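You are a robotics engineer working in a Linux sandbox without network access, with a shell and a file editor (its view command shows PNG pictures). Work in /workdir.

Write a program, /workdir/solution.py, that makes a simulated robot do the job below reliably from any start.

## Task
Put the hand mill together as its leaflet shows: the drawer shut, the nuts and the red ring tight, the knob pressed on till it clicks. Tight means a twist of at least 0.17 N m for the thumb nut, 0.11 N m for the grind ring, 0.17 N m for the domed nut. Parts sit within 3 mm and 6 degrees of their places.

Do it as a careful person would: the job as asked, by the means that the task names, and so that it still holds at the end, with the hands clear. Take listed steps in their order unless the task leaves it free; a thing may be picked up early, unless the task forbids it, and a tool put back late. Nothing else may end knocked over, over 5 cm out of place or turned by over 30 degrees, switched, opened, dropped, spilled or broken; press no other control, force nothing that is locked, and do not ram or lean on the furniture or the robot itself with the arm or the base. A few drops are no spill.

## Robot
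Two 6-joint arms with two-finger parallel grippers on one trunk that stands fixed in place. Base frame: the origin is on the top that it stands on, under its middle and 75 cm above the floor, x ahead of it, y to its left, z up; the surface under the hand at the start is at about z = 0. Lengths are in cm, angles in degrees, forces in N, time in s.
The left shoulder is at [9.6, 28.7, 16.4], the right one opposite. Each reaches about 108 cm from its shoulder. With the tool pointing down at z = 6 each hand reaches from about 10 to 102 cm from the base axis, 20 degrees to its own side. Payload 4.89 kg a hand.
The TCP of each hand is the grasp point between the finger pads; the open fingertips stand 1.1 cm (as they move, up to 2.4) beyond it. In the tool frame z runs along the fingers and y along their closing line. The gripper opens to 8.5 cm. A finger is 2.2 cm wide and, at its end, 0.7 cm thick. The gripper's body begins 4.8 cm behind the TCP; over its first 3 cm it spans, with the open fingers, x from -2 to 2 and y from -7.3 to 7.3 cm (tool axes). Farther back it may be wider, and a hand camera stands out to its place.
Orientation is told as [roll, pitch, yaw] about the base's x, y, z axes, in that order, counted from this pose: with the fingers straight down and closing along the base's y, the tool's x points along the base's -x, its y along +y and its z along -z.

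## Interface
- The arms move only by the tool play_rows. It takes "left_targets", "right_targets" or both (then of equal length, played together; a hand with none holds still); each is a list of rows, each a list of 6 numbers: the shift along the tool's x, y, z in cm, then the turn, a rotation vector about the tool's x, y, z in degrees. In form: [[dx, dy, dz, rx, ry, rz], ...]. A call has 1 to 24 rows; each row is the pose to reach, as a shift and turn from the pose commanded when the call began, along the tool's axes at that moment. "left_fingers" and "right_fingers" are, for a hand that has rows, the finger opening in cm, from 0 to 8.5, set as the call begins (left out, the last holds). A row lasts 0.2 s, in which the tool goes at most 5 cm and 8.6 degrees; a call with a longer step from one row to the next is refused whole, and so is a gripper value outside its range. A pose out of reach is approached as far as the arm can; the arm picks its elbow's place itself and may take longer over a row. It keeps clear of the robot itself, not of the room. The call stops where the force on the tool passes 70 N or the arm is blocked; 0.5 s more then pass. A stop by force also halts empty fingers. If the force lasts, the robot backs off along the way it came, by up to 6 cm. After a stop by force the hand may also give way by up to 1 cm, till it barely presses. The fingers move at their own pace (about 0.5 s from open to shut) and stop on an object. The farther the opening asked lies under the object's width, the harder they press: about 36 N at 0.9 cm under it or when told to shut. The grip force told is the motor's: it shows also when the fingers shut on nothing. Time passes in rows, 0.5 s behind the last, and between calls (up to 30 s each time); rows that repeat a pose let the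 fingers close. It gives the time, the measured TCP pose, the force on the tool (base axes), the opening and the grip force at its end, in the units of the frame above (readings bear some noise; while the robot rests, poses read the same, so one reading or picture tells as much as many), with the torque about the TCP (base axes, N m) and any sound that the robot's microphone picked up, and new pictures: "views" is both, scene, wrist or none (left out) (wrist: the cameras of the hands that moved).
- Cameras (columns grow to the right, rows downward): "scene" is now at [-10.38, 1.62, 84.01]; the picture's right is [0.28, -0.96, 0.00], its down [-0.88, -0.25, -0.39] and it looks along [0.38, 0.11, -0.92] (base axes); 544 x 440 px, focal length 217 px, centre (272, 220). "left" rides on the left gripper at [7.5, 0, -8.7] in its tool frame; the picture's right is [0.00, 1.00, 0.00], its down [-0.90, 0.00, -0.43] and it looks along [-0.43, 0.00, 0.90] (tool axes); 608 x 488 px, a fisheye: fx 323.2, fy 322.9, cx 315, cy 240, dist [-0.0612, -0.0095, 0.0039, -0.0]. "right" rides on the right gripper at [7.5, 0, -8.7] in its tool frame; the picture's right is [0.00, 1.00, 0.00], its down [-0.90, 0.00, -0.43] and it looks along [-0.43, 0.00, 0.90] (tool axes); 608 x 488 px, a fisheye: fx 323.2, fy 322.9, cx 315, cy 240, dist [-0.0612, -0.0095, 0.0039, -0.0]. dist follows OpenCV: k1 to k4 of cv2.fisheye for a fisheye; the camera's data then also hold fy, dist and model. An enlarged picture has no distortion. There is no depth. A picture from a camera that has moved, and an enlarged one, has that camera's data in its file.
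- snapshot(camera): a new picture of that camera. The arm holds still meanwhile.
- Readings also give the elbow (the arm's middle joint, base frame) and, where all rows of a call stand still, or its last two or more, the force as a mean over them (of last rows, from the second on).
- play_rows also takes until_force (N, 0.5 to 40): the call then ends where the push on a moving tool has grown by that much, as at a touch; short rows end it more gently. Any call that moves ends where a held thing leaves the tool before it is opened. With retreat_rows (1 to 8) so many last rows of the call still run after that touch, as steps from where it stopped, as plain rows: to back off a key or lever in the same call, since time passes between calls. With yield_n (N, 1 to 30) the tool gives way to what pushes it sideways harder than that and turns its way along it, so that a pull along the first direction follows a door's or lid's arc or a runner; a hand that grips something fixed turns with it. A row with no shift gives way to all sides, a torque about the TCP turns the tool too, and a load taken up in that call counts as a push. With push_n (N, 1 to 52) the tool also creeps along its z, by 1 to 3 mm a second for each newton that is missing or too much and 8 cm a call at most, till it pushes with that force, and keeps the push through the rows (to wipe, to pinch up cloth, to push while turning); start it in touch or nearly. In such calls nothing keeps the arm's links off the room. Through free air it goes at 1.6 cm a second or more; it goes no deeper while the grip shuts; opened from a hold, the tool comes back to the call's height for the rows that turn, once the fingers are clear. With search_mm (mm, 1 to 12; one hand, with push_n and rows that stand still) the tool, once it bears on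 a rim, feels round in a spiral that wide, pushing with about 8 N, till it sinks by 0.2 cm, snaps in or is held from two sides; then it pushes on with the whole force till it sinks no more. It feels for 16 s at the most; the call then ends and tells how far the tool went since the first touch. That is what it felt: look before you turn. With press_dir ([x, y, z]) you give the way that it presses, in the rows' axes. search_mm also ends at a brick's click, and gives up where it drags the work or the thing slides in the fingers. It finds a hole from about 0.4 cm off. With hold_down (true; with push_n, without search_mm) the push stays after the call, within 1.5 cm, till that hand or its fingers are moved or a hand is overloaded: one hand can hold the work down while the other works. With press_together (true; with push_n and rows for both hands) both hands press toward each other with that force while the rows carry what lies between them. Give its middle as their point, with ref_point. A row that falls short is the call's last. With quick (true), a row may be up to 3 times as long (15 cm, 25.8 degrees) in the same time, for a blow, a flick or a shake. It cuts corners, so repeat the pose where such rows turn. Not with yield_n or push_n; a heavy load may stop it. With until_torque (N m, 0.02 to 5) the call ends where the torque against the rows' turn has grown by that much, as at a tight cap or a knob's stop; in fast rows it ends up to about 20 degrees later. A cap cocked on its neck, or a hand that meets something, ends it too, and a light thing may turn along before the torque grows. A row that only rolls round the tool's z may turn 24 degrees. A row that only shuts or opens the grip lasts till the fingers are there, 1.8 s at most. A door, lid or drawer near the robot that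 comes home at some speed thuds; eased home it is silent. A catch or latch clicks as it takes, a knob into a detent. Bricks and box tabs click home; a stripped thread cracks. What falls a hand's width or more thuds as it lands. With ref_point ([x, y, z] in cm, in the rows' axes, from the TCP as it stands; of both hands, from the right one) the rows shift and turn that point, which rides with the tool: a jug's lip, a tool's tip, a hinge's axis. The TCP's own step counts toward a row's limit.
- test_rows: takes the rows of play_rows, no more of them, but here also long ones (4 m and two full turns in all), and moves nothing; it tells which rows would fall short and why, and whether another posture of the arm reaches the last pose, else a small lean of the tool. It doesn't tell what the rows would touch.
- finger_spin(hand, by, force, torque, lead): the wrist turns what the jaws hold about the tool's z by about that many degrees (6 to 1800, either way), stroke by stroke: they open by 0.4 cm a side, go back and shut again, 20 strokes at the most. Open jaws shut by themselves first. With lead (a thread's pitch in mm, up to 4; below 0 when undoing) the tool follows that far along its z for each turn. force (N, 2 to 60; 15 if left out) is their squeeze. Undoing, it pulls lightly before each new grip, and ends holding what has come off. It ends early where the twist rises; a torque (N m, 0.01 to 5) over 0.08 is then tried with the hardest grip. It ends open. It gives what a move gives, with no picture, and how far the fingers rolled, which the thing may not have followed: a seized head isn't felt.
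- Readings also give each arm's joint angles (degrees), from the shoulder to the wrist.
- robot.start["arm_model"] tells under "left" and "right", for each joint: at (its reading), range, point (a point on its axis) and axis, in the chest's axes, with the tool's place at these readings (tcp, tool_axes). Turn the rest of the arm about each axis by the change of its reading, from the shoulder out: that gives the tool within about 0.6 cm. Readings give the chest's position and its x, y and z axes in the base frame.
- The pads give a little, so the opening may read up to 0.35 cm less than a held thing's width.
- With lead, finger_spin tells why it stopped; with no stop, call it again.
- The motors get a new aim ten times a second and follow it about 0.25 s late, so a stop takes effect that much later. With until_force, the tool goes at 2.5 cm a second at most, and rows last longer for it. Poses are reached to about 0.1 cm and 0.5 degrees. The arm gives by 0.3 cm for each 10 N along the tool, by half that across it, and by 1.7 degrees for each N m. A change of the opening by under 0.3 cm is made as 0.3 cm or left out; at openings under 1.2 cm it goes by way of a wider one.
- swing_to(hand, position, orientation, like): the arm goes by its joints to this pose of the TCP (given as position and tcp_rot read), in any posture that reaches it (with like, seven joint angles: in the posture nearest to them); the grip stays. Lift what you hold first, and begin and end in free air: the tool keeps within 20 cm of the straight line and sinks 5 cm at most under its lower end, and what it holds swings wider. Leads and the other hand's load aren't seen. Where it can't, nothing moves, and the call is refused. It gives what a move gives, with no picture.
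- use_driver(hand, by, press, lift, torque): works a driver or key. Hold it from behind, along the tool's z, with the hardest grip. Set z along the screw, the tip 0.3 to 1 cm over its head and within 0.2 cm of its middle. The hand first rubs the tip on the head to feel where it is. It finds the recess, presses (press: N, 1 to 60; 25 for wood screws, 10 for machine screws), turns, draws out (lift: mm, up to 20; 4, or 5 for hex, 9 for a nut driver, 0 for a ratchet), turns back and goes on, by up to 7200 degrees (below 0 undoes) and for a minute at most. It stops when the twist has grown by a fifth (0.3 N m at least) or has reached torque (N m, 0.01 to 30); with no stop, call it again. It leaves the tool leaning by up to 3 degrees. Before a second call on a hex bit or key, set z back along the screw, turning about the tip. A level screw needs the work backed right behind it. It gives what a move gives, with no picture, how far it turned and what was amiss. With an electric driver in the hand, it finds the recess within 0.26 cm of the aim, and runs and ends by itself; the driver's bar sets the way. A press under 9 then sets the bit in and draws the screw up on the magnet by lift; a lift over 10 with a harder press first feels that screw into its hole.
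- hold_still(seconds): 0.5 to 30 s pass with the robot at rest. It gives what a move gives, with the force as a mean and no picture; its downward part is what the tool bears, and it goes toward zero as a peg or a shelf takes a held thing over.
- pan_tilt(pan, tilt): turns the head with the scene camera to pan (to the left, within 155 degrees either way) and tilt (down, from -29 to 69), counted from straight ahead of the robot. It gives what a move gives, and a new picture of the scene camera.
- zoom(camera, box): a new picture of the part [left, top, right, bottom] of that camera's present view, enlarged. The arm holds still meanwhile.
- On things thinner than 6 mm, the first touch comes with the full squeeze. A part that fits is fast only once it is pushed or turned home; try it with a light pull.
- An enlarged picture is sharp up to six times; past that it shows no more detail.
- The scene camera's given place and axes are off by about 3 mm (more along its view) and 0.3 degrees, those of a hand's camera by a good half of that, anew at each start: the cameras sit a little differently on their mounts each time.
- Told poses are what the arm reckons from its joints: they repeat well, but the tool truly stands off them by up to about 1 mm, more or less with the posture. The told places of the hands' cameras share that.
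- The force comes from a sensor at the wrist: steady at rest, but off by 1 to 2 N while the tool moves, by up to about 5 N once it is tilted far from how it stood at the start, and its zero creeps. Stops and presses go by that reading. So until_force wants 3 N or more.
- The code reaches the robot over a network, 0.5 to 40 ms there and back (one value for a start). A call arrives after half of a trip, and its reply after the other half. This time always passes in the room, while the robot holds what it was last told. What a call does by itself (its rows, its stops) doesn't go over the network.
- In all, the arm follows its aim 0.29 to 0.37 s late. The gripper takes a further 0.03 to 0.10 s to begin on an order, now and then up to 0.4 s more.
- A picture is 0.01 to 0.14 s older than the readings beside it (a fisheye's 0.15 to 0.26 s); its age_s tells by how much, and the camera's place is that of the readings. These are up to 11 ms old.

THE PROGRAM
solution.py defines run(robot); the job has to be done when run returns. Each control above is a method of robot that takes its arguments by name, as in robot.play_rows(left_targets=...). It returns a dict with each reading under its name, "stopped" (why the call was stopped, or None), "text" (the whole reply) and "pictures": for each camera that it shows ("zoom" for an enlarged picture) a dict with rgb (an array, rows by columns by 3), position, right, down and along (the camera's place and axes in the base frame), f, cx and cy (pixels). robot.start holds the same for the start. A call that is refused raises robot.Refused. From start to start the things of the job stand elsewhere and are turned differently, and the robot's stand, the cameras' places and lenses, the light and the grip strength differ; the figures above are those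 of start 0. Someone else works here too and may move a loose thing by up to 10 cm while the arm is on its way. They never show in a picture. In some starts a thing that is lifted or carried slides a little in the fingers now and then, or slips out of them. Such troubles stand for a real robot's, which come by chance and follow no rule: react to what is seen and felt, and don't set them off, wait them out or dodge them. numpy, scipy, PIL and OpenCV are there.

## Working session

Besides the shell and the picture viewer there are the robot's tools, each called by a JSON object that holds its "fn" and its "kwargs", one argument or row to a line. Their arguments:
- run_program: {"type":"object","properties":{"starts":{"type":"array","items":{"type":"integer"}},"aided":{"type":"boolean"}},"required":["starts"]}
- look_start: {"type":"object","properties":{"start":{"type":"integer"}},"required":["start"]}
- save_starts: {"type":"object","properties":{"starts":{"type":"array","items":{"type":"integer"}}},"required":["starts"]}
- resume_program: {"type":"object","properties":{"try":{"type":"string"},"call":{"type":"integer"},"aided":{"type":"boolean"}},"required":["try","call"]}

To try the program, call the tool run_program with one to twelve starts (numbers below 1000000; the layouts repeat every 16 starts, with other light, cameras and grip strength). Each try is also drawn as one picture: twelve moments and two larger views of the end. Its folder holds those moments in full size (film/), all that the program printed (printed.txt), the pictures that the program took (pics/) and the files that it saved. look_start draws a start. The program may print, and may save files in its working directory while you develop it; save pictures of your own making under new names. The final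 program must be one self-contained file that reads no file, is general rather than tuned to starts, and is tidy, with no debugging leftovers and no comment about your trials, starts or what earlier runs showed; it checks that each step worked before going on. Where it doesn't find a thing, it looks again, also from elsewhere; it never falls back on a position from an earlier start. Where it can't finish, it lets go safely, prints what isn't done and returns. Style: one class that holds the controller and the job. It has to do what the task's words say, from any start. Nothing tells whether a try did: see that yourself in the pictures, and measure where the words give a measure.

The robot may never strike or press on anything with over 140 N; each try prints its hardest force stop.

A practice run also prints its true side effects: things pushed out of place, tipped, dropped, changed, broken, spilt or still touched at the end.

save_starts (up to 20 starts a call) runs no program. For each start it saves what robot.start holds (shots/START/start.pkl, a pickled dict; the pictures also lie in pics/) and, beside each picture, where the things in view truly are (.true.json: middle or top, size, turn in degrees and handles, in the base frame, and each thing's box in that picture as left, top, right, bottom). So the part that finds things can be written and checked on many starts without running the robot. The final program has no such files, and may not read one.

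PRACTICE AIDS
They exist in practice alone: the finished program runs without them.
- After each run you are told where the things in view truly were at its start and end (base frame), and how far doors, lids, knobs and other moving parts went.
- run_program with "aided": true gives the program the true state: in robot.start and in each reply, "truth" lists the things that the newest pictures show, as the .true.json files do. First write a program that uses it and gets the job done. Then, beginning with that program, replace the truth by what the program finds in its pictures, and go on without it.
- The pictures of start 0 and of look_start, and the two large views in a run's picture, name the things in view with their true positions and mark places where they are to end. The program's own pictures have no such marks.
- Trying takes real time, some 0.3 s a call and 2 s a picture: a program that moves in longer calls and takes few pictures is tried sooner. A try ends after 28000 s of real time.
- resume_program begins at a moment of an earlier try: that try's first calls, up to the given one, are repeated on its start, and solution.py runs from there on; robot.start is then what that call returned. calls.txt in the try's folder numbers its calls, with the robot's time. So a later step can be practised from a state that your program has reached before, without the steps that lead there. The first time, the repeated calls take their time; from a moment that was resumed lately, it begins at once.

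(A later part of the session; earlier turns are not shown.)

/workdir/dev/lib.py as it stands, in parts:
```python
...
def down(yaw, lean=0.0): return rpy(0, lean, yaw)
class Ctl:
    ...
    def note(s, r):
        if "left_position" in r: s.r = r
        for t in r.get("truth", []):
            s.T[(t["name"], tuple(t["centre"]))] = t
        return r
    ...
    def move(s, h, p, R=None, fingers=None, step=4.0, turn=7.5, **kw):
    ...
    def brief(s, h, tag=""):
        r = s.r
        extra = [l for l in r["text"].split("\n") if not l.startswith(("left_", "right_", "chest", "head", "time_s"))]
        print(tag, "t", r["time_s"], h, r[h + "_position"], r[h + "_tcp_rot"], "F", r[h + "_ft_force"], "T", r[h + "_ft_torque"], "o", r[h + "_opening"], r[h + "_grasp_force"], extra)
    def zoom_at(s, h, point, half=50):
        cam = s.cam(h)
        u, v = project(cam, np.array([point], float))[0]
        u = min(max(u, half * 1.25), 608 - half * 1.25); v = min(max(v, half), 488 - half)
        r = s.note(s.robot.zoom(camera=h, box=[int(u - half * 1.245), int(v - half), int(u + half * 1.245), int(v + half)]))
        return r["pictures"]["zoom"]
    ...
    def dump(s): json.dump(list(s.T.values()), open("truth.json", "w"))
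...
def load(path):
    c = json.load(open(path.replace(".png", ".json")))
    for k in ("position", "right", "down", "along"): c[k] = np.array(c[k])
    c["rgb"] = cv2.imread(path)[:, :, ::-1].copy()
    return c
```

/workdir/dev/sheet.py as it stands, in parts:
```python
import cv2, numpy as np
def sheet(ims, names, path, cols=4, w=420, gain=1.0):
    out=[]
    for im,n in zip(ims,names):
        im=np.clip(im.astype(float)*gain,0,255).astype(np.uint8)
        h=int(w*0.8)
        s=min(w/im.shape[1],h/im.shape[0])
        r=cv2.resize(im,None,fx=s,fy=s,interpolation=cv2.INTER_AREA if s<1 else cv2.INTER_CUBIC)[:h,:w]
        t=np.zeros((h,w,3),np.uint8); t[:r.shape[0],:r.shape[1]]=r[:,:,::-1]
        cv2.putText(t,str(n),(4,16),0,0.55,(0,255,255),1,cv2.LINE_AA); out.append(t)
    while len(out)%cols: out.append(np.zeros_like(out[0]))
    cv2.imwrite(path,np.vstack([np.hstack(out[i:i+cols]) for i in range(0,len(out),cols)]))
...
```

View /workdir/pics/a.png

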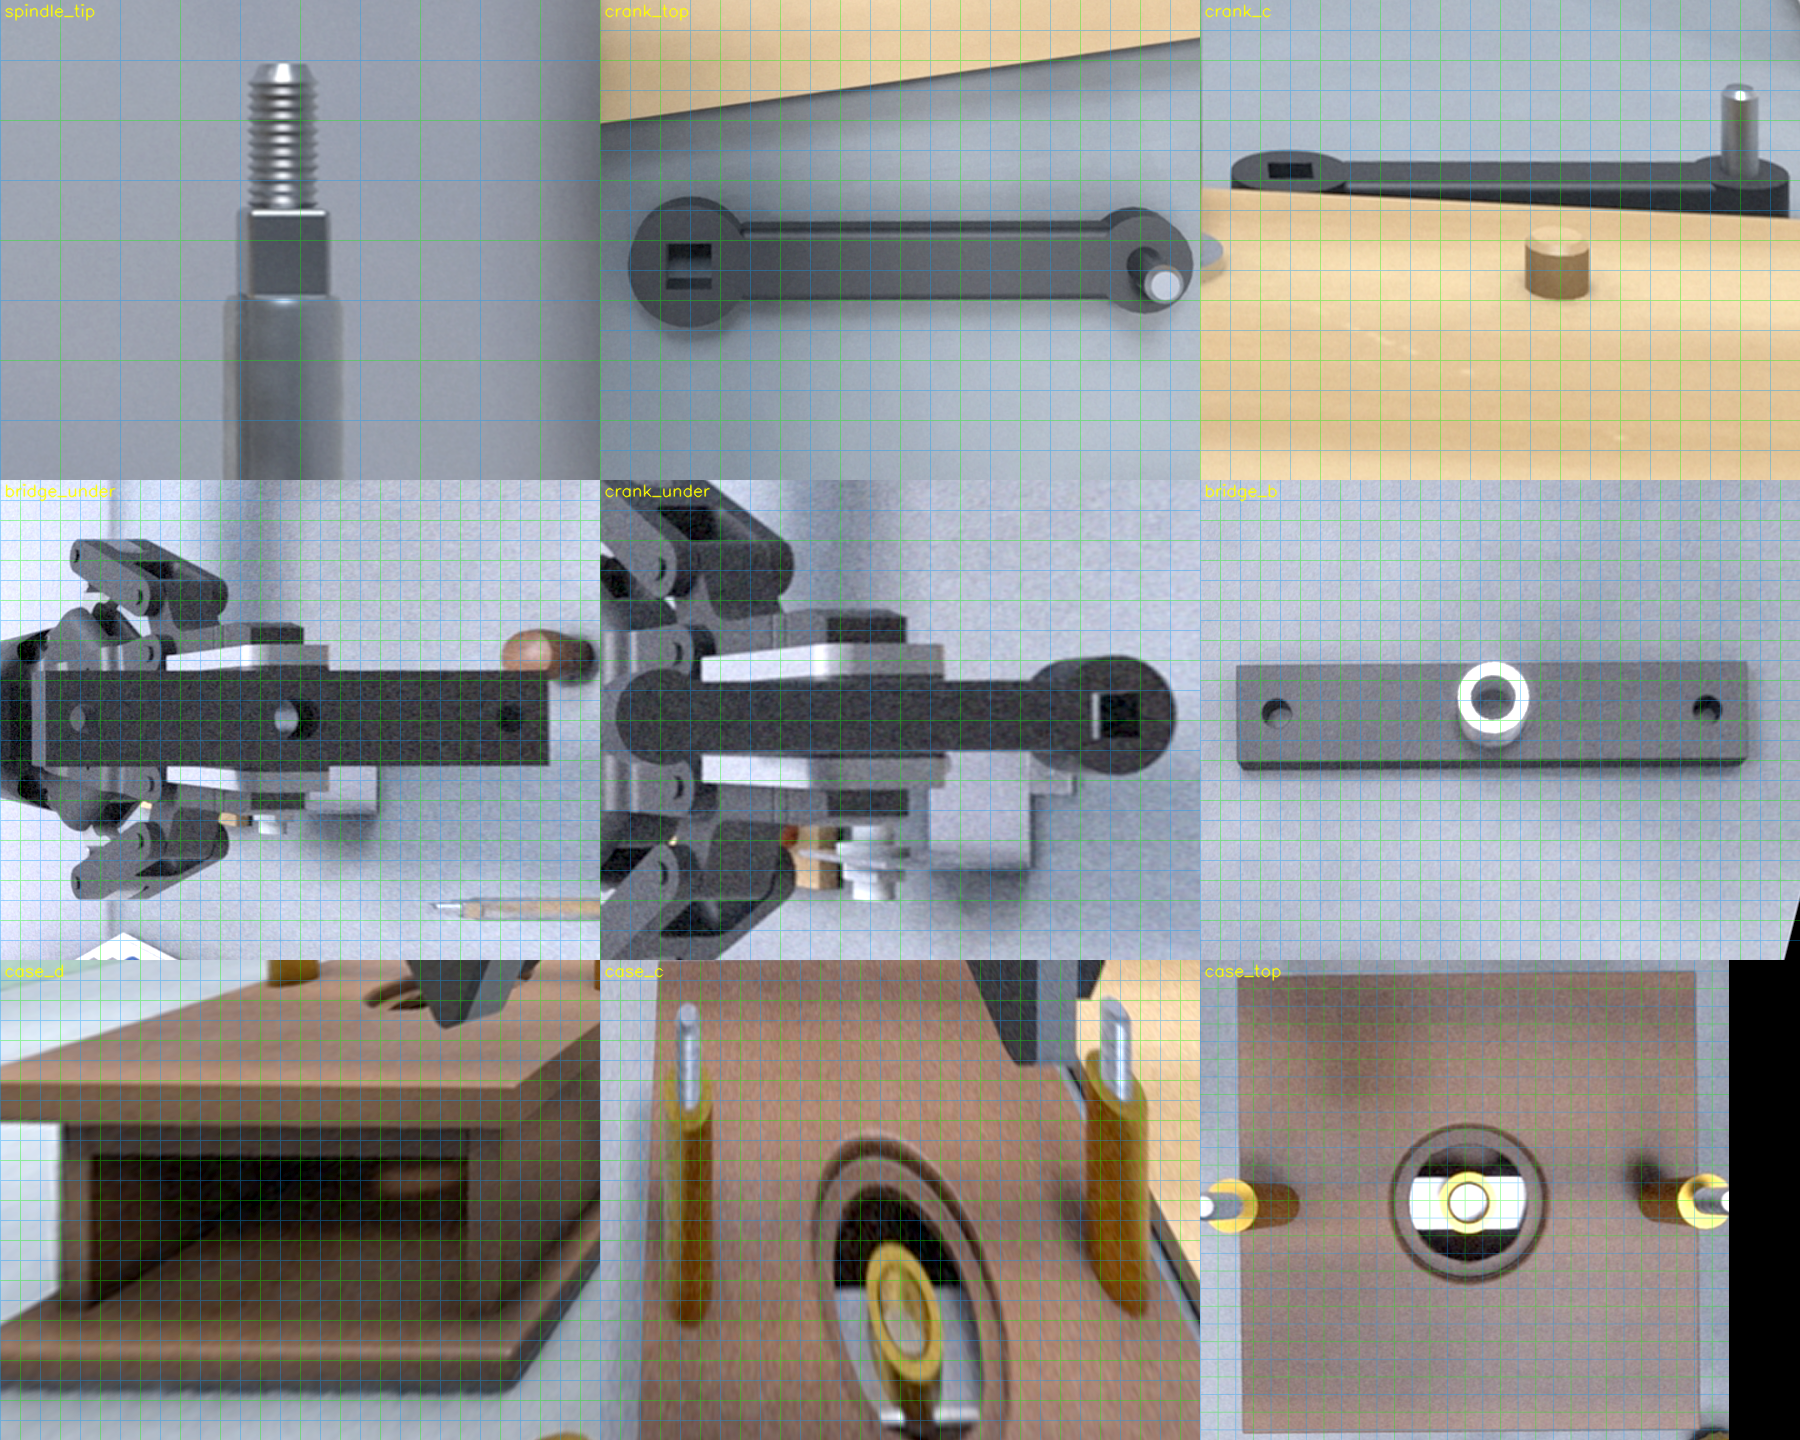

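```bash
cd /workdir
mkdir -p src; cat > src/00_head.py <<'EOF'
"""Assembles the hand mill: drawer, spindle, burrs, hopper, bridge, nuts, ring, spring, collar, crank, knob.

Every thing is modelled as a few convex solids. The same solids are matched to the edges in the
pictures, tell what hides what, and keep the arms clear. Lengths are in cm, angles in degrees.
"""
import itertools
from types import SimpleNamespace as Record

import cv2
import numpy as np
from scipy.spatial import ConvexHull
from scipy.spatial.transform import Rotation

X, Y, Z = np.eye(3)
HANDS = ("left", "right")


# ------------------------------------------------------------------ poses and cameras
def unit(v):
    v = np.asarray(v, float)
    return v / (np.linalg.norm(v, axis=-1, keepdims=True) + 1e-12)


def frame(place=(0, 0, 0), turn=(0, 0, 0)):
    """A 4 x 4 pose from a place and a rotation vector or matrix."""
    pose = np.eye(4)
    pose[:3, 3] = place
    pose[:3, :3] = turn if np.ndim(turn) == 2 else Rotation.from_rotvec(turn, degrees=True).as_matrix()
    return pose


def inverse(pose):
    return frame(-pose[:3, 3] @ pose[:3, :3], pose[:3, :3].T)


def carry(pose, points):
    return np.asarray(points, float) @ pose[:3, :3].T + pose[:3, 3]


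def shifted(pose, by):
    return frame(by) @ pose


def turned(pose, turn, about):
    return frame(about, turn) @ frame(-np.asarray(about, float)) @ pose


def turn_of(pose):
    return Rotation.from_matrix(pose[:3, :3]).as_rotvec(degrees=True)


def yaw_of(pose):
    return np.degrees(np.arctan2(pose[1, 0], pose[0, 0]))


def angle(a, b):
    return np.degrees(np.arccos(np.clip(unit(a) @ unit(b), -1, 1)))


def wrap(degrees, period=360):
    return (degrees + period / 2) % period - period / 2


def heading(degrees):
    a = np.radians(degrees)
    return np.stack([np.cos(a), np.sin(a), np.zeros_like(a)], -1)


def hand_pose(place, yaw, lean=0.0):
    """The tool pointing down, its camera behind it as seen along yaw, leant about the closing line."""
    return frame(place, yaw * Z) @ frame(turn=(180 + lean) * Y)


def project(view, points):
    q = (points - view.pose[:3, 3]) @ view.pose[:3, :3]
    if view.dist is None:
        gain = 1 / np.maximum(q[..., 2], 1e-3)
    else:
        r = np.hypot(q[..., 0], q[..., 1]) + 1e-9
        t = np.arctan2(r, q[..., 2])
        gain = t * np.polyval([*view.dist[::-1], 1], np.minimum(t, 1.3) ** 2) / r
    return view.centre + view.f * q[..., :2] * gain[..., None]


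def sight(view, pixels):
    """Unit rays through these pixels."""
    xy = (np.asarray(pixels, float) - view.centre) / view.f
    r = np.linalg.norm(xy, axis=-1, keepdims=True) + 1e-9
    t = np.arctan(r)
    for _ in range(0 if view.dist is None else 8):
        t = r / np.polyval([*view.dist[::-1], 1], np.minimum(t, 1.3) ** 2)
    return np.concatenate([xy / r * np.sin(t), np.cos(t)], -1) @ view.pose[:3, :3].T


def at_height(view, pixels, z):
    rays, eye = sight(view, pixels), view.pose[:3, 3]
    return eye + rays * ((z - eye[2]) / np.minimum(rays[..., 2:], -1e-3))


def sample(image, pixels):
    pixels = np.asarray(pixels - 0.5, np.float32)
    return cv2.remap(image, pixels[..., 0], pixels[..., 1], cv2.INTER_LINEAR, borderMode=cv2.BORDER_REPLICATE)


def ramp(value, low, high):
    return np.clip((value - low) / (high - low), 0, 1)


# ------------------------------------------------------------------ solids
def solid(paint, corners, edges, skin, pose=np.eye(4)):
    """Edge rows: point, step along the edge, normals of both faces, sharp. Skin rows: point, normal, area."""
    def posed(rows):
        rows = np.array(rows, float)
        vectors = rows[:, :-1].reshape(len(rows), -1, 3) @ pose[:3, :3].T
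        vectors[:, 0] += pose[:3, 3]
        return np.column_stack([vectors.reshape(len(rows), -1), rows[:, -1]])
    corners = carry(pose, corners)
    planes = np.unique(ConvexHull(corners).equations.round(6), axis=0)
    return Record(paint=paint, corners=corners, planes=planes, edges=posed(edges), skin=posed(skin))


def spread(low, high, step, least=1):
    count = max(least, int(np.ceil(abs(high - low) / step)))
    return low + (np.arange(count) + 0.5) / count * (high - low), (high - low) / count


def lathe(paint, profile, bores=(0, 0), at=(0, 0, 0), turn=(0, 0, 0)):
    """A convex turned solid. profile: (z, radius) upward; bores: the hole's radius below and above."""
    count = 48
    out, mid = heading(np.arange(count) * 360 / count), heading((np.arange(count) + 0.5) * 360 / count)
    along = np.cross(Z, out) * 2 * np.pi / count
    slopes = [-Z[[0, 2]]] + [unit([b[0] - a[0], a[1] - b[1]]) for a, b in itertools.pairwise(profile)] + [Z[[0, 2]]]
    edges, skin = [], []

    def rows(*columns):
        return list(np.column_stack([np.broadcast_to(c, (count, np.shape(c)[-1])) for c in columns]))
    for (z, r), (a, b) in zip(profile, itertools.pairwise(slopes)):
        edges += rows(out * r + z * Z, along * r, out * a[0] + a[1] * Z, out * b[0] + b[1] * Z, [a @ b < 0.85])
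    for ((z0, r0), (z1, r1)), n in zip(itertools.pairwise(profile), slopes[1:]):
        parts, step = spread(0, 1, 0.2 / np.hypot(z1 - z0, r1 - r0))
        for s in parts:
            r, z = r0 + s * (r1 - r0), z0 + s * (z1 - z0)
            rise = (out * (r1 - r0) + (z1 - z0) * Z) * step
            edges += rows(out * r + z * Z, rise, mid * n[0] + n[1] * Z, np.roll(mid, 1, 0) * n[0] + n[1] * Z, [0])
            skin += rows(out * r + z * Z, out * n[0] + n[1] * Z, [np.linalg.norm(rise[0]) * r * np.pi / 6])[::4]
    for (z, r), bore, n in zip((profile[0], profile[-1]), bores, (-Z, Z)):
        if bore:
            edges += rows(out * bore + z * Z, along * bore, n, n, [1])
        radii, step = spread(bore, r, 0.35)
        for radius in radii:
            skin += rows(out * radius + z * Z, n, [step * radius * np.pi / 6])[::4]
    corners = np.vstack([out[::3] * r + z * Z for z, r in profile])
    return solid(paint, corners, edges, skin, frame(at, turn))


def block(paint, xs, ys, zs, holes=()):
    """A box; holes: (x, y, radius) of bores along z."""
    spans, axes = np.array([xs, ys, zs], float), np.eye(3)
    step = max(0.2, np.ptp(spans, axis=1).max() / 30)
    edges, skin = [], []
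    for i, j, k in ((0, 1, 2), (1, 2, 0), (2, 0, 1)):
        places, length = spread(*spans[i], step)
        for a, b in itertools.product((0, 1), repeat=2):
            start = spans[j, a] * axes[j] + spans[k, b] * axes[k]
            edges += [[*(start + s * axes[i]), *(length * axes[i]), *((2 * a - 1) * axes[j]),
                       *((2 * b - 1) * axes[k]), 1] for s in places]
        (us, du), (vs, dv) = spread(*spans[j], 2.5 * step), spread(*spans[k], 2.5 * step)
        for a, u, v in itertools.product((0, 1), us, vs):
            point = spans[i, a] * axes[i] + u * axes[j] + v * axes[k]
            if all(np.hypot(point[0] - x, point[1] - y) > r for x, y, r in holes):
                skin.append([*point, *((2 * a - 1) * axes[i]), du * dv])
    for (x, y, r), z, out in itertools.product(holes, (0, 1), heading(np.arange(0, 360, 10))):
        edges.append([*(r * out + [x, y, zs[z]]), *(np.cross(Z, out) * r * np.pi / 18), *np.tile((2 * z - 1) * Z, 2), 1])
    return solid(paint, list(itertools.product(*spans)), edges, skin)


def shape(*solids):
    corners = np.vstack([s.corners for s in solids])
    middle = (corners.min(0) + corners.max(0)) / 2
    return Record(solids=solids, corners=corners, middle=middle, size=np.linalg.norm(corners - middle, axis=1).max(),
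                  planes=np.vstack([s.planes for s in solids]), edges=np.vstack([s.edges for s in solids]),
                  firsts=np.cumsum([0] + [len(s.planes) for s in solids[:-1]]),
                  skin=np.vstack([s.skin for s in solids]),
                  paints=np.concatenate([[s.paint] * len(s.skin) for s in solids]))


def distance(form, pose, points):
    """How far the points are outside the shape, at least; below 0 inside it."""
    local = (points - pose[:3, 3]) @ pose[:3, :3]
    return np.maximum.reduceat(local @ form.planes[:, :3].T + form.planes[:, 3], form.firsts, axis=-1).min(-1)


def hidden(form, pose, points, eye, margin=-0.015):
    """Which of the points the shape, grown by the margin, hides from the eye."""
    normals, offsets = form.planes[:, :3] @ pose[:3, :3].T, form.planes[:, 3] - margin
    near = (points - pose[:3, 3]) @ normals.T + offsets
    far = (eye - pose[:3, 3]) @ normals.T + offsets
    crossing = near / (near - far + 1e-12)
    enter = np.where(near > 0, np.where(far < 0, crossing, 2), 0)
    leave = np.where((near <= 0) & (far > 0), crossing, 1)
    return (np.maximum.reduceat(enter, form.firsts, axis=1) < np.minimum.reduceat(leave, form.firsts, axis=1)).any(1)


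EOF
cat > solution.py <<'EOF'
import sys; sys.path.insert(0, "/workdir/dev")
from lib import *
import pickle
def run(robot):
    c = Ctl(robot); out = {}
    def still(): c.note(robot.hold_still(seconds=0.5))
    def keep(tag, pic): pic["reading"] = {k: v for k, v in c.r.items() if k.startswith(("left_", "right_"))}; out[tag] = pic
    for h in ("left","right"):
        p,R = c.pose(h); c.move(h, [p[0],p[1],42], R)
    c.move("left", [45, 45, 50], down(0)); c.move("right", [45, -25, 50], down(0)); still()
    keep("scene0", robot.snapshot(camera="scene")["pictures"]["scene"])
    for h in ("left", "right"):
        c.move(h, [32, 9.6, 40], down(0))
        for i, (yaw, z) in enumerate(((-90, 22), (0, 22), (90, 22), (45, 28))):
            c.move(h, [32, 9.6, z], down(yaw)); c.brief(h); still(); c.brief(h); still(); c.brief(h)
            keep(f"cal_{h}{i}", c.zoom_at(h, [32, 9.6, 7], 130))
            keep(f"wide_{h}{i}", robot.snapshot(camera=h)["pictures"][h])
        keep("scene_" + h, robot.snapshot(camera="scene")["pictures"]["scene"])
        c.move(h, [32, 9.6, 40], down(0))
        if h == "left": c.move("left", [45, 45, 50], down(0))
    # low views of the case's front and of the drawer
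    c.move("right", [18, 5, 25], down(0))
    c.move("right", [19, 9.6, 14], down(0, -25)); still()
    keep("front", c.zoom_at("right", [27, 9.6, 4], 130)); keep("posts", c.zoom_at("right", [32, 9.6, 10], 110))
    c.move("right", [18, 5, 25], down(0))
    for i, (p, yaw) in enumerate((([15, 15, 20], 90), ([22, 17, 20], 150))):
        c.move("right", p, down(yaw)); still()
        keep(f"drawer{i}", c.zoom_at("right", [14.9, 19.7, 2], 110)); keep(f"hopper{i}", c.zoom_at("right", [17.6, 33.6, 2], 60))
    c.move("right", [30, -12, 32], down(90))
    c.move("left", [32, 20, 48], down(-90, -20))
    c.move("right", [32, -8, 28], down(90, -45))
    for w in (8.5, 4, 0):
        c.move("right", [32, -8, 28], down(90, -45), fingers=w); still(); still()
        p, R = c.pose("right"); keep(f"grip{w}", c.zoom_at("left", p - 5 * R[:, 2], 100))
        keep(f"own{w}", robot.snapshot(camera="right")["pictures"]["right"])
    R = down(90, -45) @ Rot.from_rotvec([0, 0, 90], degrees=True).as_matrix()
    c.move("right", [32, -8, 28], R, fingers=3); still(); still()
    keep("gripside", c.zoom_at("left", p - 7 * R[:, 2], 115))
    R = down(90, -45) @ Rot.from_rotvec([0, 0, 180], degrees=True).as_matrix()
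    c.move("right", [32, -8, 28], R); still(); still()
    keep("gripcam", c.zoom_at("left", p - 7 * R[:, 2], 130))
    keep("scene_end", robot.snapshot(camera="scene")["pictures"]["scene"])
    pickle.dump(out, open("out.pkl", "wb"))
EOF
```

```text
(no output)
```

{"fn": "run_program", "kwargs": {
  "starts": [0]
}}

```text
start 0: the program ran to its end; ended at 101 s after 94 calls; force stops 0; side effects: none; picture: runs/007_start0/film.png
truly, at the start (base frame, cm): mill case middle [32.0, 9.6, 6.9], turned -90.0 degrees; grounds drawer middle [14.9, 19.7, 1.9], turned 104.0 degrees; mill spindle middle [40.3, -19.5, 6.8], turned -90.0 degrees; cone burr middle [47.2, 18.5, 0.9], turned -140.0 degrees; ring burr middle [37.9, 22.3, 0.9], turned 6.0 degrees; bean hopper middle [17.6, 33.6, 2.1], turned 178.0 degrees; bearing bridge middle [30.9, 36.1, 0.9], turned 14.0 degrees; mill spring middle [33.9, -5.8, 2.0], turned 103.0 degrees; mill crank middle [46.4, -14.7, 1.1], turned 82.0 degrees; thumb nut middle [43.5, 3.4, 0.7], turned 156.0 degrees; grind ring middle [21.1, -12.1, 0.7], turned -67.0 degrees; domed nut middle [51.6, -1.8, 0.9], turned 15.0 degrees; crank knob middle [28.8, -26.1, 1.5], turned 108.0 degrees; dispenser tap leaflet middle [64.2, -50.0, 13.3], turned -90.0 degrees; hand mill leaflet middle [64.2, 13.0, 13.3], turned -90.0 degrees; pizza box lid flap middle [38.5, 58.5, 0.2], turned to 0.0 degrees (shut 90.0, open 0.0)
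truly, at the end (base frame, cm): mill case middle [32.0, 9.6, 6.9], turned -90.0 degrees; grounds drawer middle [14.9, 19.7, 1.9], turned 104.0 degrees; mill spindle middle [40.3, -19.5, 6.8], turned -90.0 degrees; cone burr middle [47.2, 18.5, 0.9], turned -140.0 degrees; ring burr middle [37.9, 22.3, 0.9], turned 6.0 degrees; bean hopper middle [17.6, 33.6, 2.1], turned 178.0 degrees; bearing bridge middle [30.9, 36.1, 0.9], turned 14.0 degrees; mill spring middle [33.9, -5.8, 2.0], turned 103.0 degrees; spring collar middle [12.6, -14.9, 0.4], turned -154.0 degrees; mill crank middle [46.4, -14.7, 1.1], turned 82.0 degrees; thumb nut middle [43.5, 3.4, 0.7], turned 156.0 degrees; thumb nut middle [22.7, 0.6, 0.7], turned 12.0 degrees; grind ring middle [21.1, -12.1, 0.7], turned -67.0 degrees; domed nut middle [51.6, -1.8, 0.9], turned 15.0 degrees; crank knob middle [28.8, -26.1, 1.5], turned 108.0 degrees; mill parts board middle [34.8, -11.5, 1.1], turned -90.0 degrees
truly, parts that move: pizza box lid flap turns from 90 (shut) to 0 (open) degrees: 0 at the start, 0 to 0 on the way, 0 at the end
 0.0] F [-0.4, -0.1, 0.1] T [0.01, -0.04, 0.01] o 8.51 0.0 []
 t 20.3 left [32.03, 9.61, 21.95] [0.3, -0.1, 0.0] F [-0.7, -0.1, 0.0] T [0.01, -0.09, 0.01] o 8.51 0.1 []
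 t 23.6 left [31.95, 9.6, 22.01] [0.0, 0.0, 89.9] F [0.2, -0.1, 0.1] T [0.01, 0.04, 0.0] o 8.51 0.0 ["left joints allow a turn about the tool's z of: [290.0, -50.0]"]
 t 24.6 left [31.95, 9.6, 22.01] [0.0, 0.0, 89.7] F [0.0, 0.1, 0.3] T [-0.01, -0.01, 0.0] o 8.51 0.0 []
 t 25.7 left [31.95, 9.6, 22.01] [0.0, 0.0, 89.7] F [-0.4, -0.2, 0.3] T [0.03, -0.06, 0.0] o 8.51 0.1 []
 t 27.6 left [31.96, 9.68, 27.97] [-0.4, 0.1, 45.4] F [-0.6, -0.2, -0.6] T [0.02, -0.11, 0.0] o 8.51 0.1 ["left joints allow a turn about the tool's z of: [250.0, -90.0]"]
 t 28.6 left [31.96, 9.67, 27.96] [-0.3, 0.1, 45.5] F [-0.6, -0.6, -0.3] T [0.08, -0.09, -0.01] o 8.51 0.1 []
 t 29.7 left [31.96, 9.67, 27.96] [-0.3, 0.1, 45.5] F [-0.8, -0.5, -0.6] T [0.06, -0.13, -0.01] o 8.51 0.0 []
 t 40.5 right [31.98, 9.55, 22.07] [-0.3, 0.0, -90.1] F [0.8, -1.0, 0.0] T [0.14, 0.12, 0.01] o 8.51 0.1 ["right joints allow a turn about the tool's z of: [30.0, -310.0]"]
 t 41.5 right [31.97, 9.53, 22.07] [-0.3, 0.0, -90.0] F [0.9, -0.7, 0.3] T [0.1, 0.13, 0.01] o 8.51 0.1 []
 t 42.6 right [31.97, 9.53, 22.07] [-0.3, 0.0, -90.0] F [0.9, -0.8, -0.2] T [0.11, 0.13, 0.01] o 8.51 0.1 []
 t 45.9 right [32.03, 9.59, 21.98] [-0.1, -0.1, -0.1] F [0.1, -0.2, 0.6] T [0.01, 0.03, -0.01] o 8.51 0.0 ["right joints allow a turn about the tool's z of: [120.0, -220.0]"]
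 t 46.9 right [32.03, 9.58, 21.98] [-0.1, -0.1, -0.2] F [0.4, -0.3, 0.5] T [0.03, 0.05, -0.01] o 8.51 0.1 []
 t 48.0 right [32.03, 9.58, 21.98] [-0.1, -0.1, -0.2] F [0.3, -0.4, 0.3] T [0.04, 0.05, -0.01] o 8.51 0.1 []
 t 51.3 right [32.01, 9.64, 21.97] [-0.2, -0.2, 90.2] F [0.7, -0.7, 1.0] T [0.08, 0.09, 0.0] o 8.51 0.1 ["right joints allow a turn about the tool's z of: [210.0, -130.0]"]
 t 52.3 right [32.01, 9.64, 21.97] [-0.2, -0.2, 90.1] F [0.5, -0.7, 1.0] T [0.08, 0.07, 0.0] o 8.51 0.1 []
 t 53.4 right [32.01, 9.64, 21.97] [-0.2, -0.2, 90.1] F [0.6, -0.9, 0.9] T [0.1, 0.08, -0.01] o 8.51 0.0 []
 t 55.5 right [31.98, 9.59, 28.03] [-0.1, 0.0, 45.2] F [0.3, -0.5, -0.8] T [0.06, 0.05, -0.02] o 8.51 0.2 ["right joints allow a turn about the tool's z of: [170.0, -180.0]"]
 t 56.5 right [31.98, 9.58, 28.04] [-0.1, 0.0, 45.3] F [0.2, -0.3, -0.6] T [0.03, 0.03, -0.02] o 8.51 0.0 []
 t 57.6 right [31.98, 9.58, 28.04] [-0.1, 0.0, 45.3] F [0.2, -0.3, -0.8] T [0.02, 0.03, -0.02] o 8.51 0.0 []
```

```bash
cd /workdir
cat > src/05_things.py <<'EOF'
# ------------------------------------------------------------------ the things
# Each part's origin is the middle of its underside. The case opens toward its -y, its posts stand on its x axis.
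POST, FLOOR, DECK, POST_TOP, CRANK_ARM = 5.3, 0.8, 7.2, 11.9, 7.5
CASE_BODY = (
    block("walnut", (-6.4, 6.4), (-6.4, 6.4), (0, FLOOR)),
    block("walnut", (-5.4, -4.6), (-5.2, 5.2), (FLOOR, 6.4)),
    block("walnut", (4.6, 5.4), (-5.2, 5.2), (FLOOR, 6.4)),
    block("walnut", (-4.6, 4.6), (4.6, 5.2), (FLOOR, 6.4)),
    block("walnut", (-4.6, 4.6), (-5.2, -4.6), (4.8, 6.4)),
    block("walnut", (-6.4, 6.4), (-6.4, 6.4), (6.4, DECK), [(0, 0, 2.3)]))
CASE_POSTS = tuple(part for x in (-POST, POST) for part in (
    lathe("brass", [(DECK, 0.6), (POST_TOP, 0.6)], at=(x, 0, 0)),
    lathe("steel", [(POST_TOP, 0.29), (13.55, 0.29), (13.7, 0.2)], at=(x, 0, 0))))
SHAPES = {
    "case": shape(*CASE_BODY, *CASE_POSTS),
    "drawer": shape(
        block("beech", (-4.1, 4.1), (-4.2, 4.4), (0, 0.4)),
        block("beech", (-4.5, -4.1), (-4.2, 4.8), (0, 3.8)),
        block("beech", (4.1, 4.5), (-4.2, 4.8), (0, 3.8)),
        block("beech", (-4.1, 4.1), (4.4, 4.8), (0, 3.8)),
        block("beech", (-4.5, 4.5), (-4.8, -4.2), (0, 3.8)),
        lathe("brass", [(4.8, 0.35), (5.9, 0.35)], at=(0, 0, 1.9), turn=90 * X),
        lathe("brass", [(5.9, 0.7), (6.8, 0.7)], at=(0, 0, 1.9), turn=90 * X)),
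    "spindle": shape(
        lathe("steel", [(0, 0.42), (0.1, 0.5), (1.0, 0.5)]),
        lathe("steel", [(1.0, 0.8), (1.2, 0.8)]),
        lathe("steel", [(1.2, 0.5), (10.9, 0.5)]),
        block("steel", (-0.35, 0.35), (-0.35, 0.35), (10.9, 11.6)),
        lathe("steel", [(11.6, 0.29), (12.65, 0.29), (12.8, 0.2)])),
    "cone": shape(lathe("ivory", [(0, 1.38), (0.9, 1.18), (1.8, 0.78)], (0.62, 0.53))),
    "burr": shape(lathe("slate", [(0, 2.1), (1.8, 2.1)], (1.55, 1.7))),
    "hopper": shape(
        lathe("copper", [(0, 2.4), (1.2, 2.4)], (2.15, 0)),
        lathe("copper", [(1.2, 2.4), (3.2, 3.9), (4.2, 3.9)], (0, 3.7))),
    "bridge": shape(
        block("black", (-6.3, 6.3), (-1.2, 1.2), (0, 0.6), [(-POST, 0, 0.35), (POST, 0, 0.35), (0, 0, 0.55)]),
        lathe("steel", [(0.6, 0.82), (1.8, 0.82)], (0, 0.55))),
    "nut": shape(
        lathe("brass", [(0, 0.7), (0.5, 0.7)], (0.38, 0)),
        lathe("brass", [(0.5, 1.08), (1.4, 1.08)], (0, 0.31))),
    "ring": shape(lathe("red", [(0, 1.68), (1.4, 1.68)], (1.0, 0.55))),
    "spring": shape(lathe("steel", [(0, 0.74), (1.2, 0.74)], (0.6, 0.6))),
    "collar": shape(lathe("white", [(0, 1.1), (0.9, 1.1)], (0.6, 0.6))),
    "crank": shape(
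        lathe("black", [(0, 1.0), (0.8, 1.0)]),
        block("black", (0.8, 7.0), (-0.6, 0.6), (0, 0.8)),
        lathe("black", [(0, 0.8), (0.8, 0.8)], at=(CRANK_ARM, 0, 0)),
        lathe("steel", [(0.8, 0.3), (2.1, 0.3), (2.2, 0.22)], at=(CRANK_ARM, 0, 0)),
        block("black", (-0.375, 0.375), (-0.375, 0.375), (0, 0.8))),
    "dome": shape(
        lathe("steel", [(0, 0.7), (0.5, 0.7)], (0.38, 0)),
        lathe("steel", [(0.5, 1.18), (1.4, 1.18), (1.6, 0.75), (1.7, 0.25)])),
    "knob": shape(lathe("walnut", [(0, 0.95), (1.5, 1.32), (2.4, 1.38), (2.8, 0.9), (3.0, 0.3)], (0.36, 0))),
    "board": shape(block("beech", (-10.75, 10.75), (-8.5, 8.5), (0, 1.4))),
}


EOF
cat > dev/vis0.py <<'EOF'
    # ---------------------------------------------------------------- fitting shapes to edges
    @staticmethod
    def layer(view, level):
        """The picture halved level times, smoothed, on a scale that treats dark and bright alike."""
        if level not in view.layers:
            image = view.rgb.astype(np.float32)
            for _ in range(level):
                image = cv2.resize(image, None, fx=0.5, fy=0.5, interpolation=cv2.INTER_AREA)
            view.layers[level] = np.log(cv2.GaussianBlur(image, (0, 0), 0.9) + 0.25 * view.grey.mean())
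        return view.layers[level]

    @staticmethod
    def in_sight(view, points, things):
        """Which points lie in the picture with none of these posed shapes in front."""
        eye, pixels = view.pose[:3, 3], project(view, points)
        seen = ((pixels > 2) & (pixels < np.array(view.rgb.shape[1::-1]) - 2)).all(-1)
        seen &= unit(points - eye) @ view.pose[:3, 2] > 0.5
        for form, pose, margin in things:
            if seen.any():
                seen[seen] = ~hidden(form, pose, points[seen], eye, margin)
        return seen

    def outline(self, form, pose, view, screens=()):
        """Points of the shape's edges that the view shows, and the step along the edge at each."""
        rows = form.edges
        toward = carry(inverse(pose), view.pose[:3, 3]) - rows[:, :3]
        one, two = (toward * rows[:, 6:9]).sum(1) > 0, (toward * rows[:, 9:12]).sum(1) > 0
        rows = rows[(one != two) | (one & (rows[:, 12] > 0))]
        points = carry(pose, rows[:, :3])
        seen = self.in_sight(view, points, [*[(form, pose, -0.015)] * (len(form.solids) > 1), *screens])
        return points[seen], rows[seen, 3:6] @ pose[:3, :3].T

    def edge_equations(self, form, pose, view, reach, screens):
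        """For each edge point: how a shift and a turn of the shape move it across the edge in the picture,
        how far off the picture's edge lies (both in cm), how clear that edge is, and the length it stands for."""
        points, steps = self.outline(form, pose, view, screens)
        if len(points) < 4:
            return np.zeros((0, 6)), np.zeros(0), np.zeros(0), np.zeros(0)
        pixels = project(view, points)
        moves = np.stack([project(view, points + 0.01 * axis) - pixels for axis in (X, Y, Z)], -1) / 0.01
        along = np.einsum("nij,nj->ni", moves, steps)
        across = unit(along[:, ::-1] * [1, -1])
        slopes = np.einsum("ni,nij->nj", across, moves)
        scale = np.linalg.norm(slopes, axis=1)
        level = int(np.clip(np.log2(reach * np.median(scale) / 4), 0, 3))
        span = max(reach * np.median(scale) / 2 ** level, 2.0)
        offsets = np.arange(-np.ceil(span) - 2, np.ceil(span) + 2.1, 0.5)
        lines = pixels[:, None] / 2 ** level + offsets[:, None] * across[:, None]
        side = 1.5 * across[:, None, ::-1] * [1, -1]
        values = sum(sample(self.layer(view, level), lines + k * side) for k in (-1, 0, 1)) / 3
        strength = np.linalg.norm(values[:, 3:] - values[:, :-3], axis=-1)
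        before, here, after = strength[:, :-2], strength[:, 1:-1], strength[:, 2:]
        places = offsets[1:-4] + 0.75 + 0.25 * (after - before) / np.maximum(2 * here - before - after, 1e-6)
        clear = (here >= before) * (here > after) * here ** 2 / (here ** 2 + 0.09 ** 2)
        best = np.arange(len(points)), (clear * np.sqrt(here) * np.exp(-np.minimum(places / span, 9) ** 2)).argmax(1)
        slopes /= scale[:, None]
        return (np.hstack([slopes, np.radians(np.cross(points - pose[:3, 3], slopes))]),
                np.clip(places[best], -99, 99) * 2 ** level / scale, clear[best], np.linalg.norm(along, axis=1) / scale)

    def fit(self, form, pose, views, give, reaches, screens=(), axes=np.eye(3)):
        """Draws the pose to the edges in the views. give: how freely it may shift along and turn about the axes.
        Returns the pose and the share of its edges that the pictures show right there."""
        basis = np.kron(np.eye(2), axes) * give
        total, share = np.zeros(6), 0.0
        for reach in reaches:
            parts = [self.edge_equations(form, pose, v, reach, [*screens, *v.screens]) for v in views]
            slopes, gaps, clear, lengths = (np.concatenate(p) for p in zip(*parts))
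            if len(gaps) < 8:
                return pose, 0.0
            slopes, step = slopes @ basis, np.zeros(6)
            for width in (1.0, 0.5, 0.3):
                near = 1 / (1 + ((gaps - slopes @ step) / (width * reach)) ** 2) ** 2
                weights = clear * near * np.sqrt(lengths) / (0.5 * reach) ** 2
                normal = (slopes.T * weights) @ slopes + np.eye(6)
                step = np.linalg.solve(normal, slopes.T @ (weights * gaps) - total)
            share = (clear * lengths) @ (np.abs(gaps - slopes @ step) < 0.6 * reach) / lengths.sum()
            total += step
            step = basis @ step
            pose = shifted(turned(pose, step[3:], pose[:3, 3]), step[:3])
        return pose, share

EOF
cat > dev/t0.py <<'EOF'
import sys,pickle; sys.path.insert(0,'/workdir/dev')
exec(open('/workdir/src/00_head.py').read()); exec(open('/workdir/src/05_things.py').read())
exec("class M:\n"+open('/workdir/dev/vis0.py').read())
from sheet import sheet
m=M()
def V(p):
    R=np.column_stack([p['right'],p['down'],p['along']]); R=Rotation.from_matrix(R).as_matrix()
    return Record(rgb=p['rgb'],pose=frame(p['position'],R),f=np.array([p['f'],p.get('fy',p['f'])]),centre=np.array([p['cx'],p['cy']]),dist=p.get('dist'),layers={},grey=np.median(p['rgb'].reshape(-1,3),0),screens=[])
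def draw(view,items,k=1,gain=1.5):
    im=cv2.resize((255*np.clip(view.rgb/255*gain,0,1)**.8).astype(np.uint8),None,fx=k,fy=k,interpolation=cv2.INTER_CUBIC)
    for form,pose in items:
        P,_=m.outline(form,pose,view)
        for u,v in project(view,P)*k-.5: cv2.circle(im,(int(u*16),int(v*16)),14,(0,255,0),-1,cv2.LINE_AA,4)
    return im
EOF
cat > dev/t1.py <<'EOF'
exec(open('/workdir/dev/t0.py').read())
import time
o=pickle.load(open('/workdir/runs/007_start0/out.pkl','rb'))
ims=[];ks=[]
for k,n,p in [('cal_right1','case',frame([32,9.6,0],-90*Z)),('front','case',frame([32,9.6,0],-90*Z)),('posts','case',frame([32,9.6,0],-90*Z)),('drawer0','drawer',frame([14.9-.97,19.7-.24,0],104*Z)),('drawer1','drawer',frame([14.9-.97,19.7-.24,0],104*Z)),('hopper1','hopper',frame([17.6,33.6,0]))]:
    v=V(o[k]); t=time.time()
    q,s=m.fit(SHAPES[n],p,[v],[.5,.5,.1,.1,.1,2],[.5,.3,.2,.1,.1])
    print(k,(q[:3,3]-p[:3,3]).round(2),turn_of(q@inverse(p)).round(2),round(s,2),round(time.time()-t,2))
    ims.append(draw(v,[(SHAPES[n],q)])); ks.append(k)
sheet(ims,ks,'/workdir/pics/a.png',cols=3,w=608,ratio=1)
EOF
sed -i 's/def sheet(ims, names, path, cols=4, w=420, gain=1.0):/def sheet(ims, names, path, cols=4, w=420, gain=1.0, ratio=.8):/; s/h=int(w\*0.8)/h=int(w*ratio)/' dev/sheet.py; python3 dev/t1.py
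```

```text
cal_right1 [0.34 0.07 0.06] [-0.    0.03  0.65] 0.72 0.05
front [0.27 0.08 0.18] [-0.02 -0.05  0.67] 0.52 0.04
posts [0.19 0.07 0.2 ] [-0.02 -0.02  0.62] 0.59 0.04
drawer0 [0.07 0.13 0.15] [-0.01  0.    0.76] 0.43 0.03
drawer1 [-0.25  0.08 -0.24] [ 0.04 -0.02  0.52] 0.6 0.03
hopper1 [-0.37  0.23  0.07] [ 0.    0.   -0.08] 0.68 0.02
```

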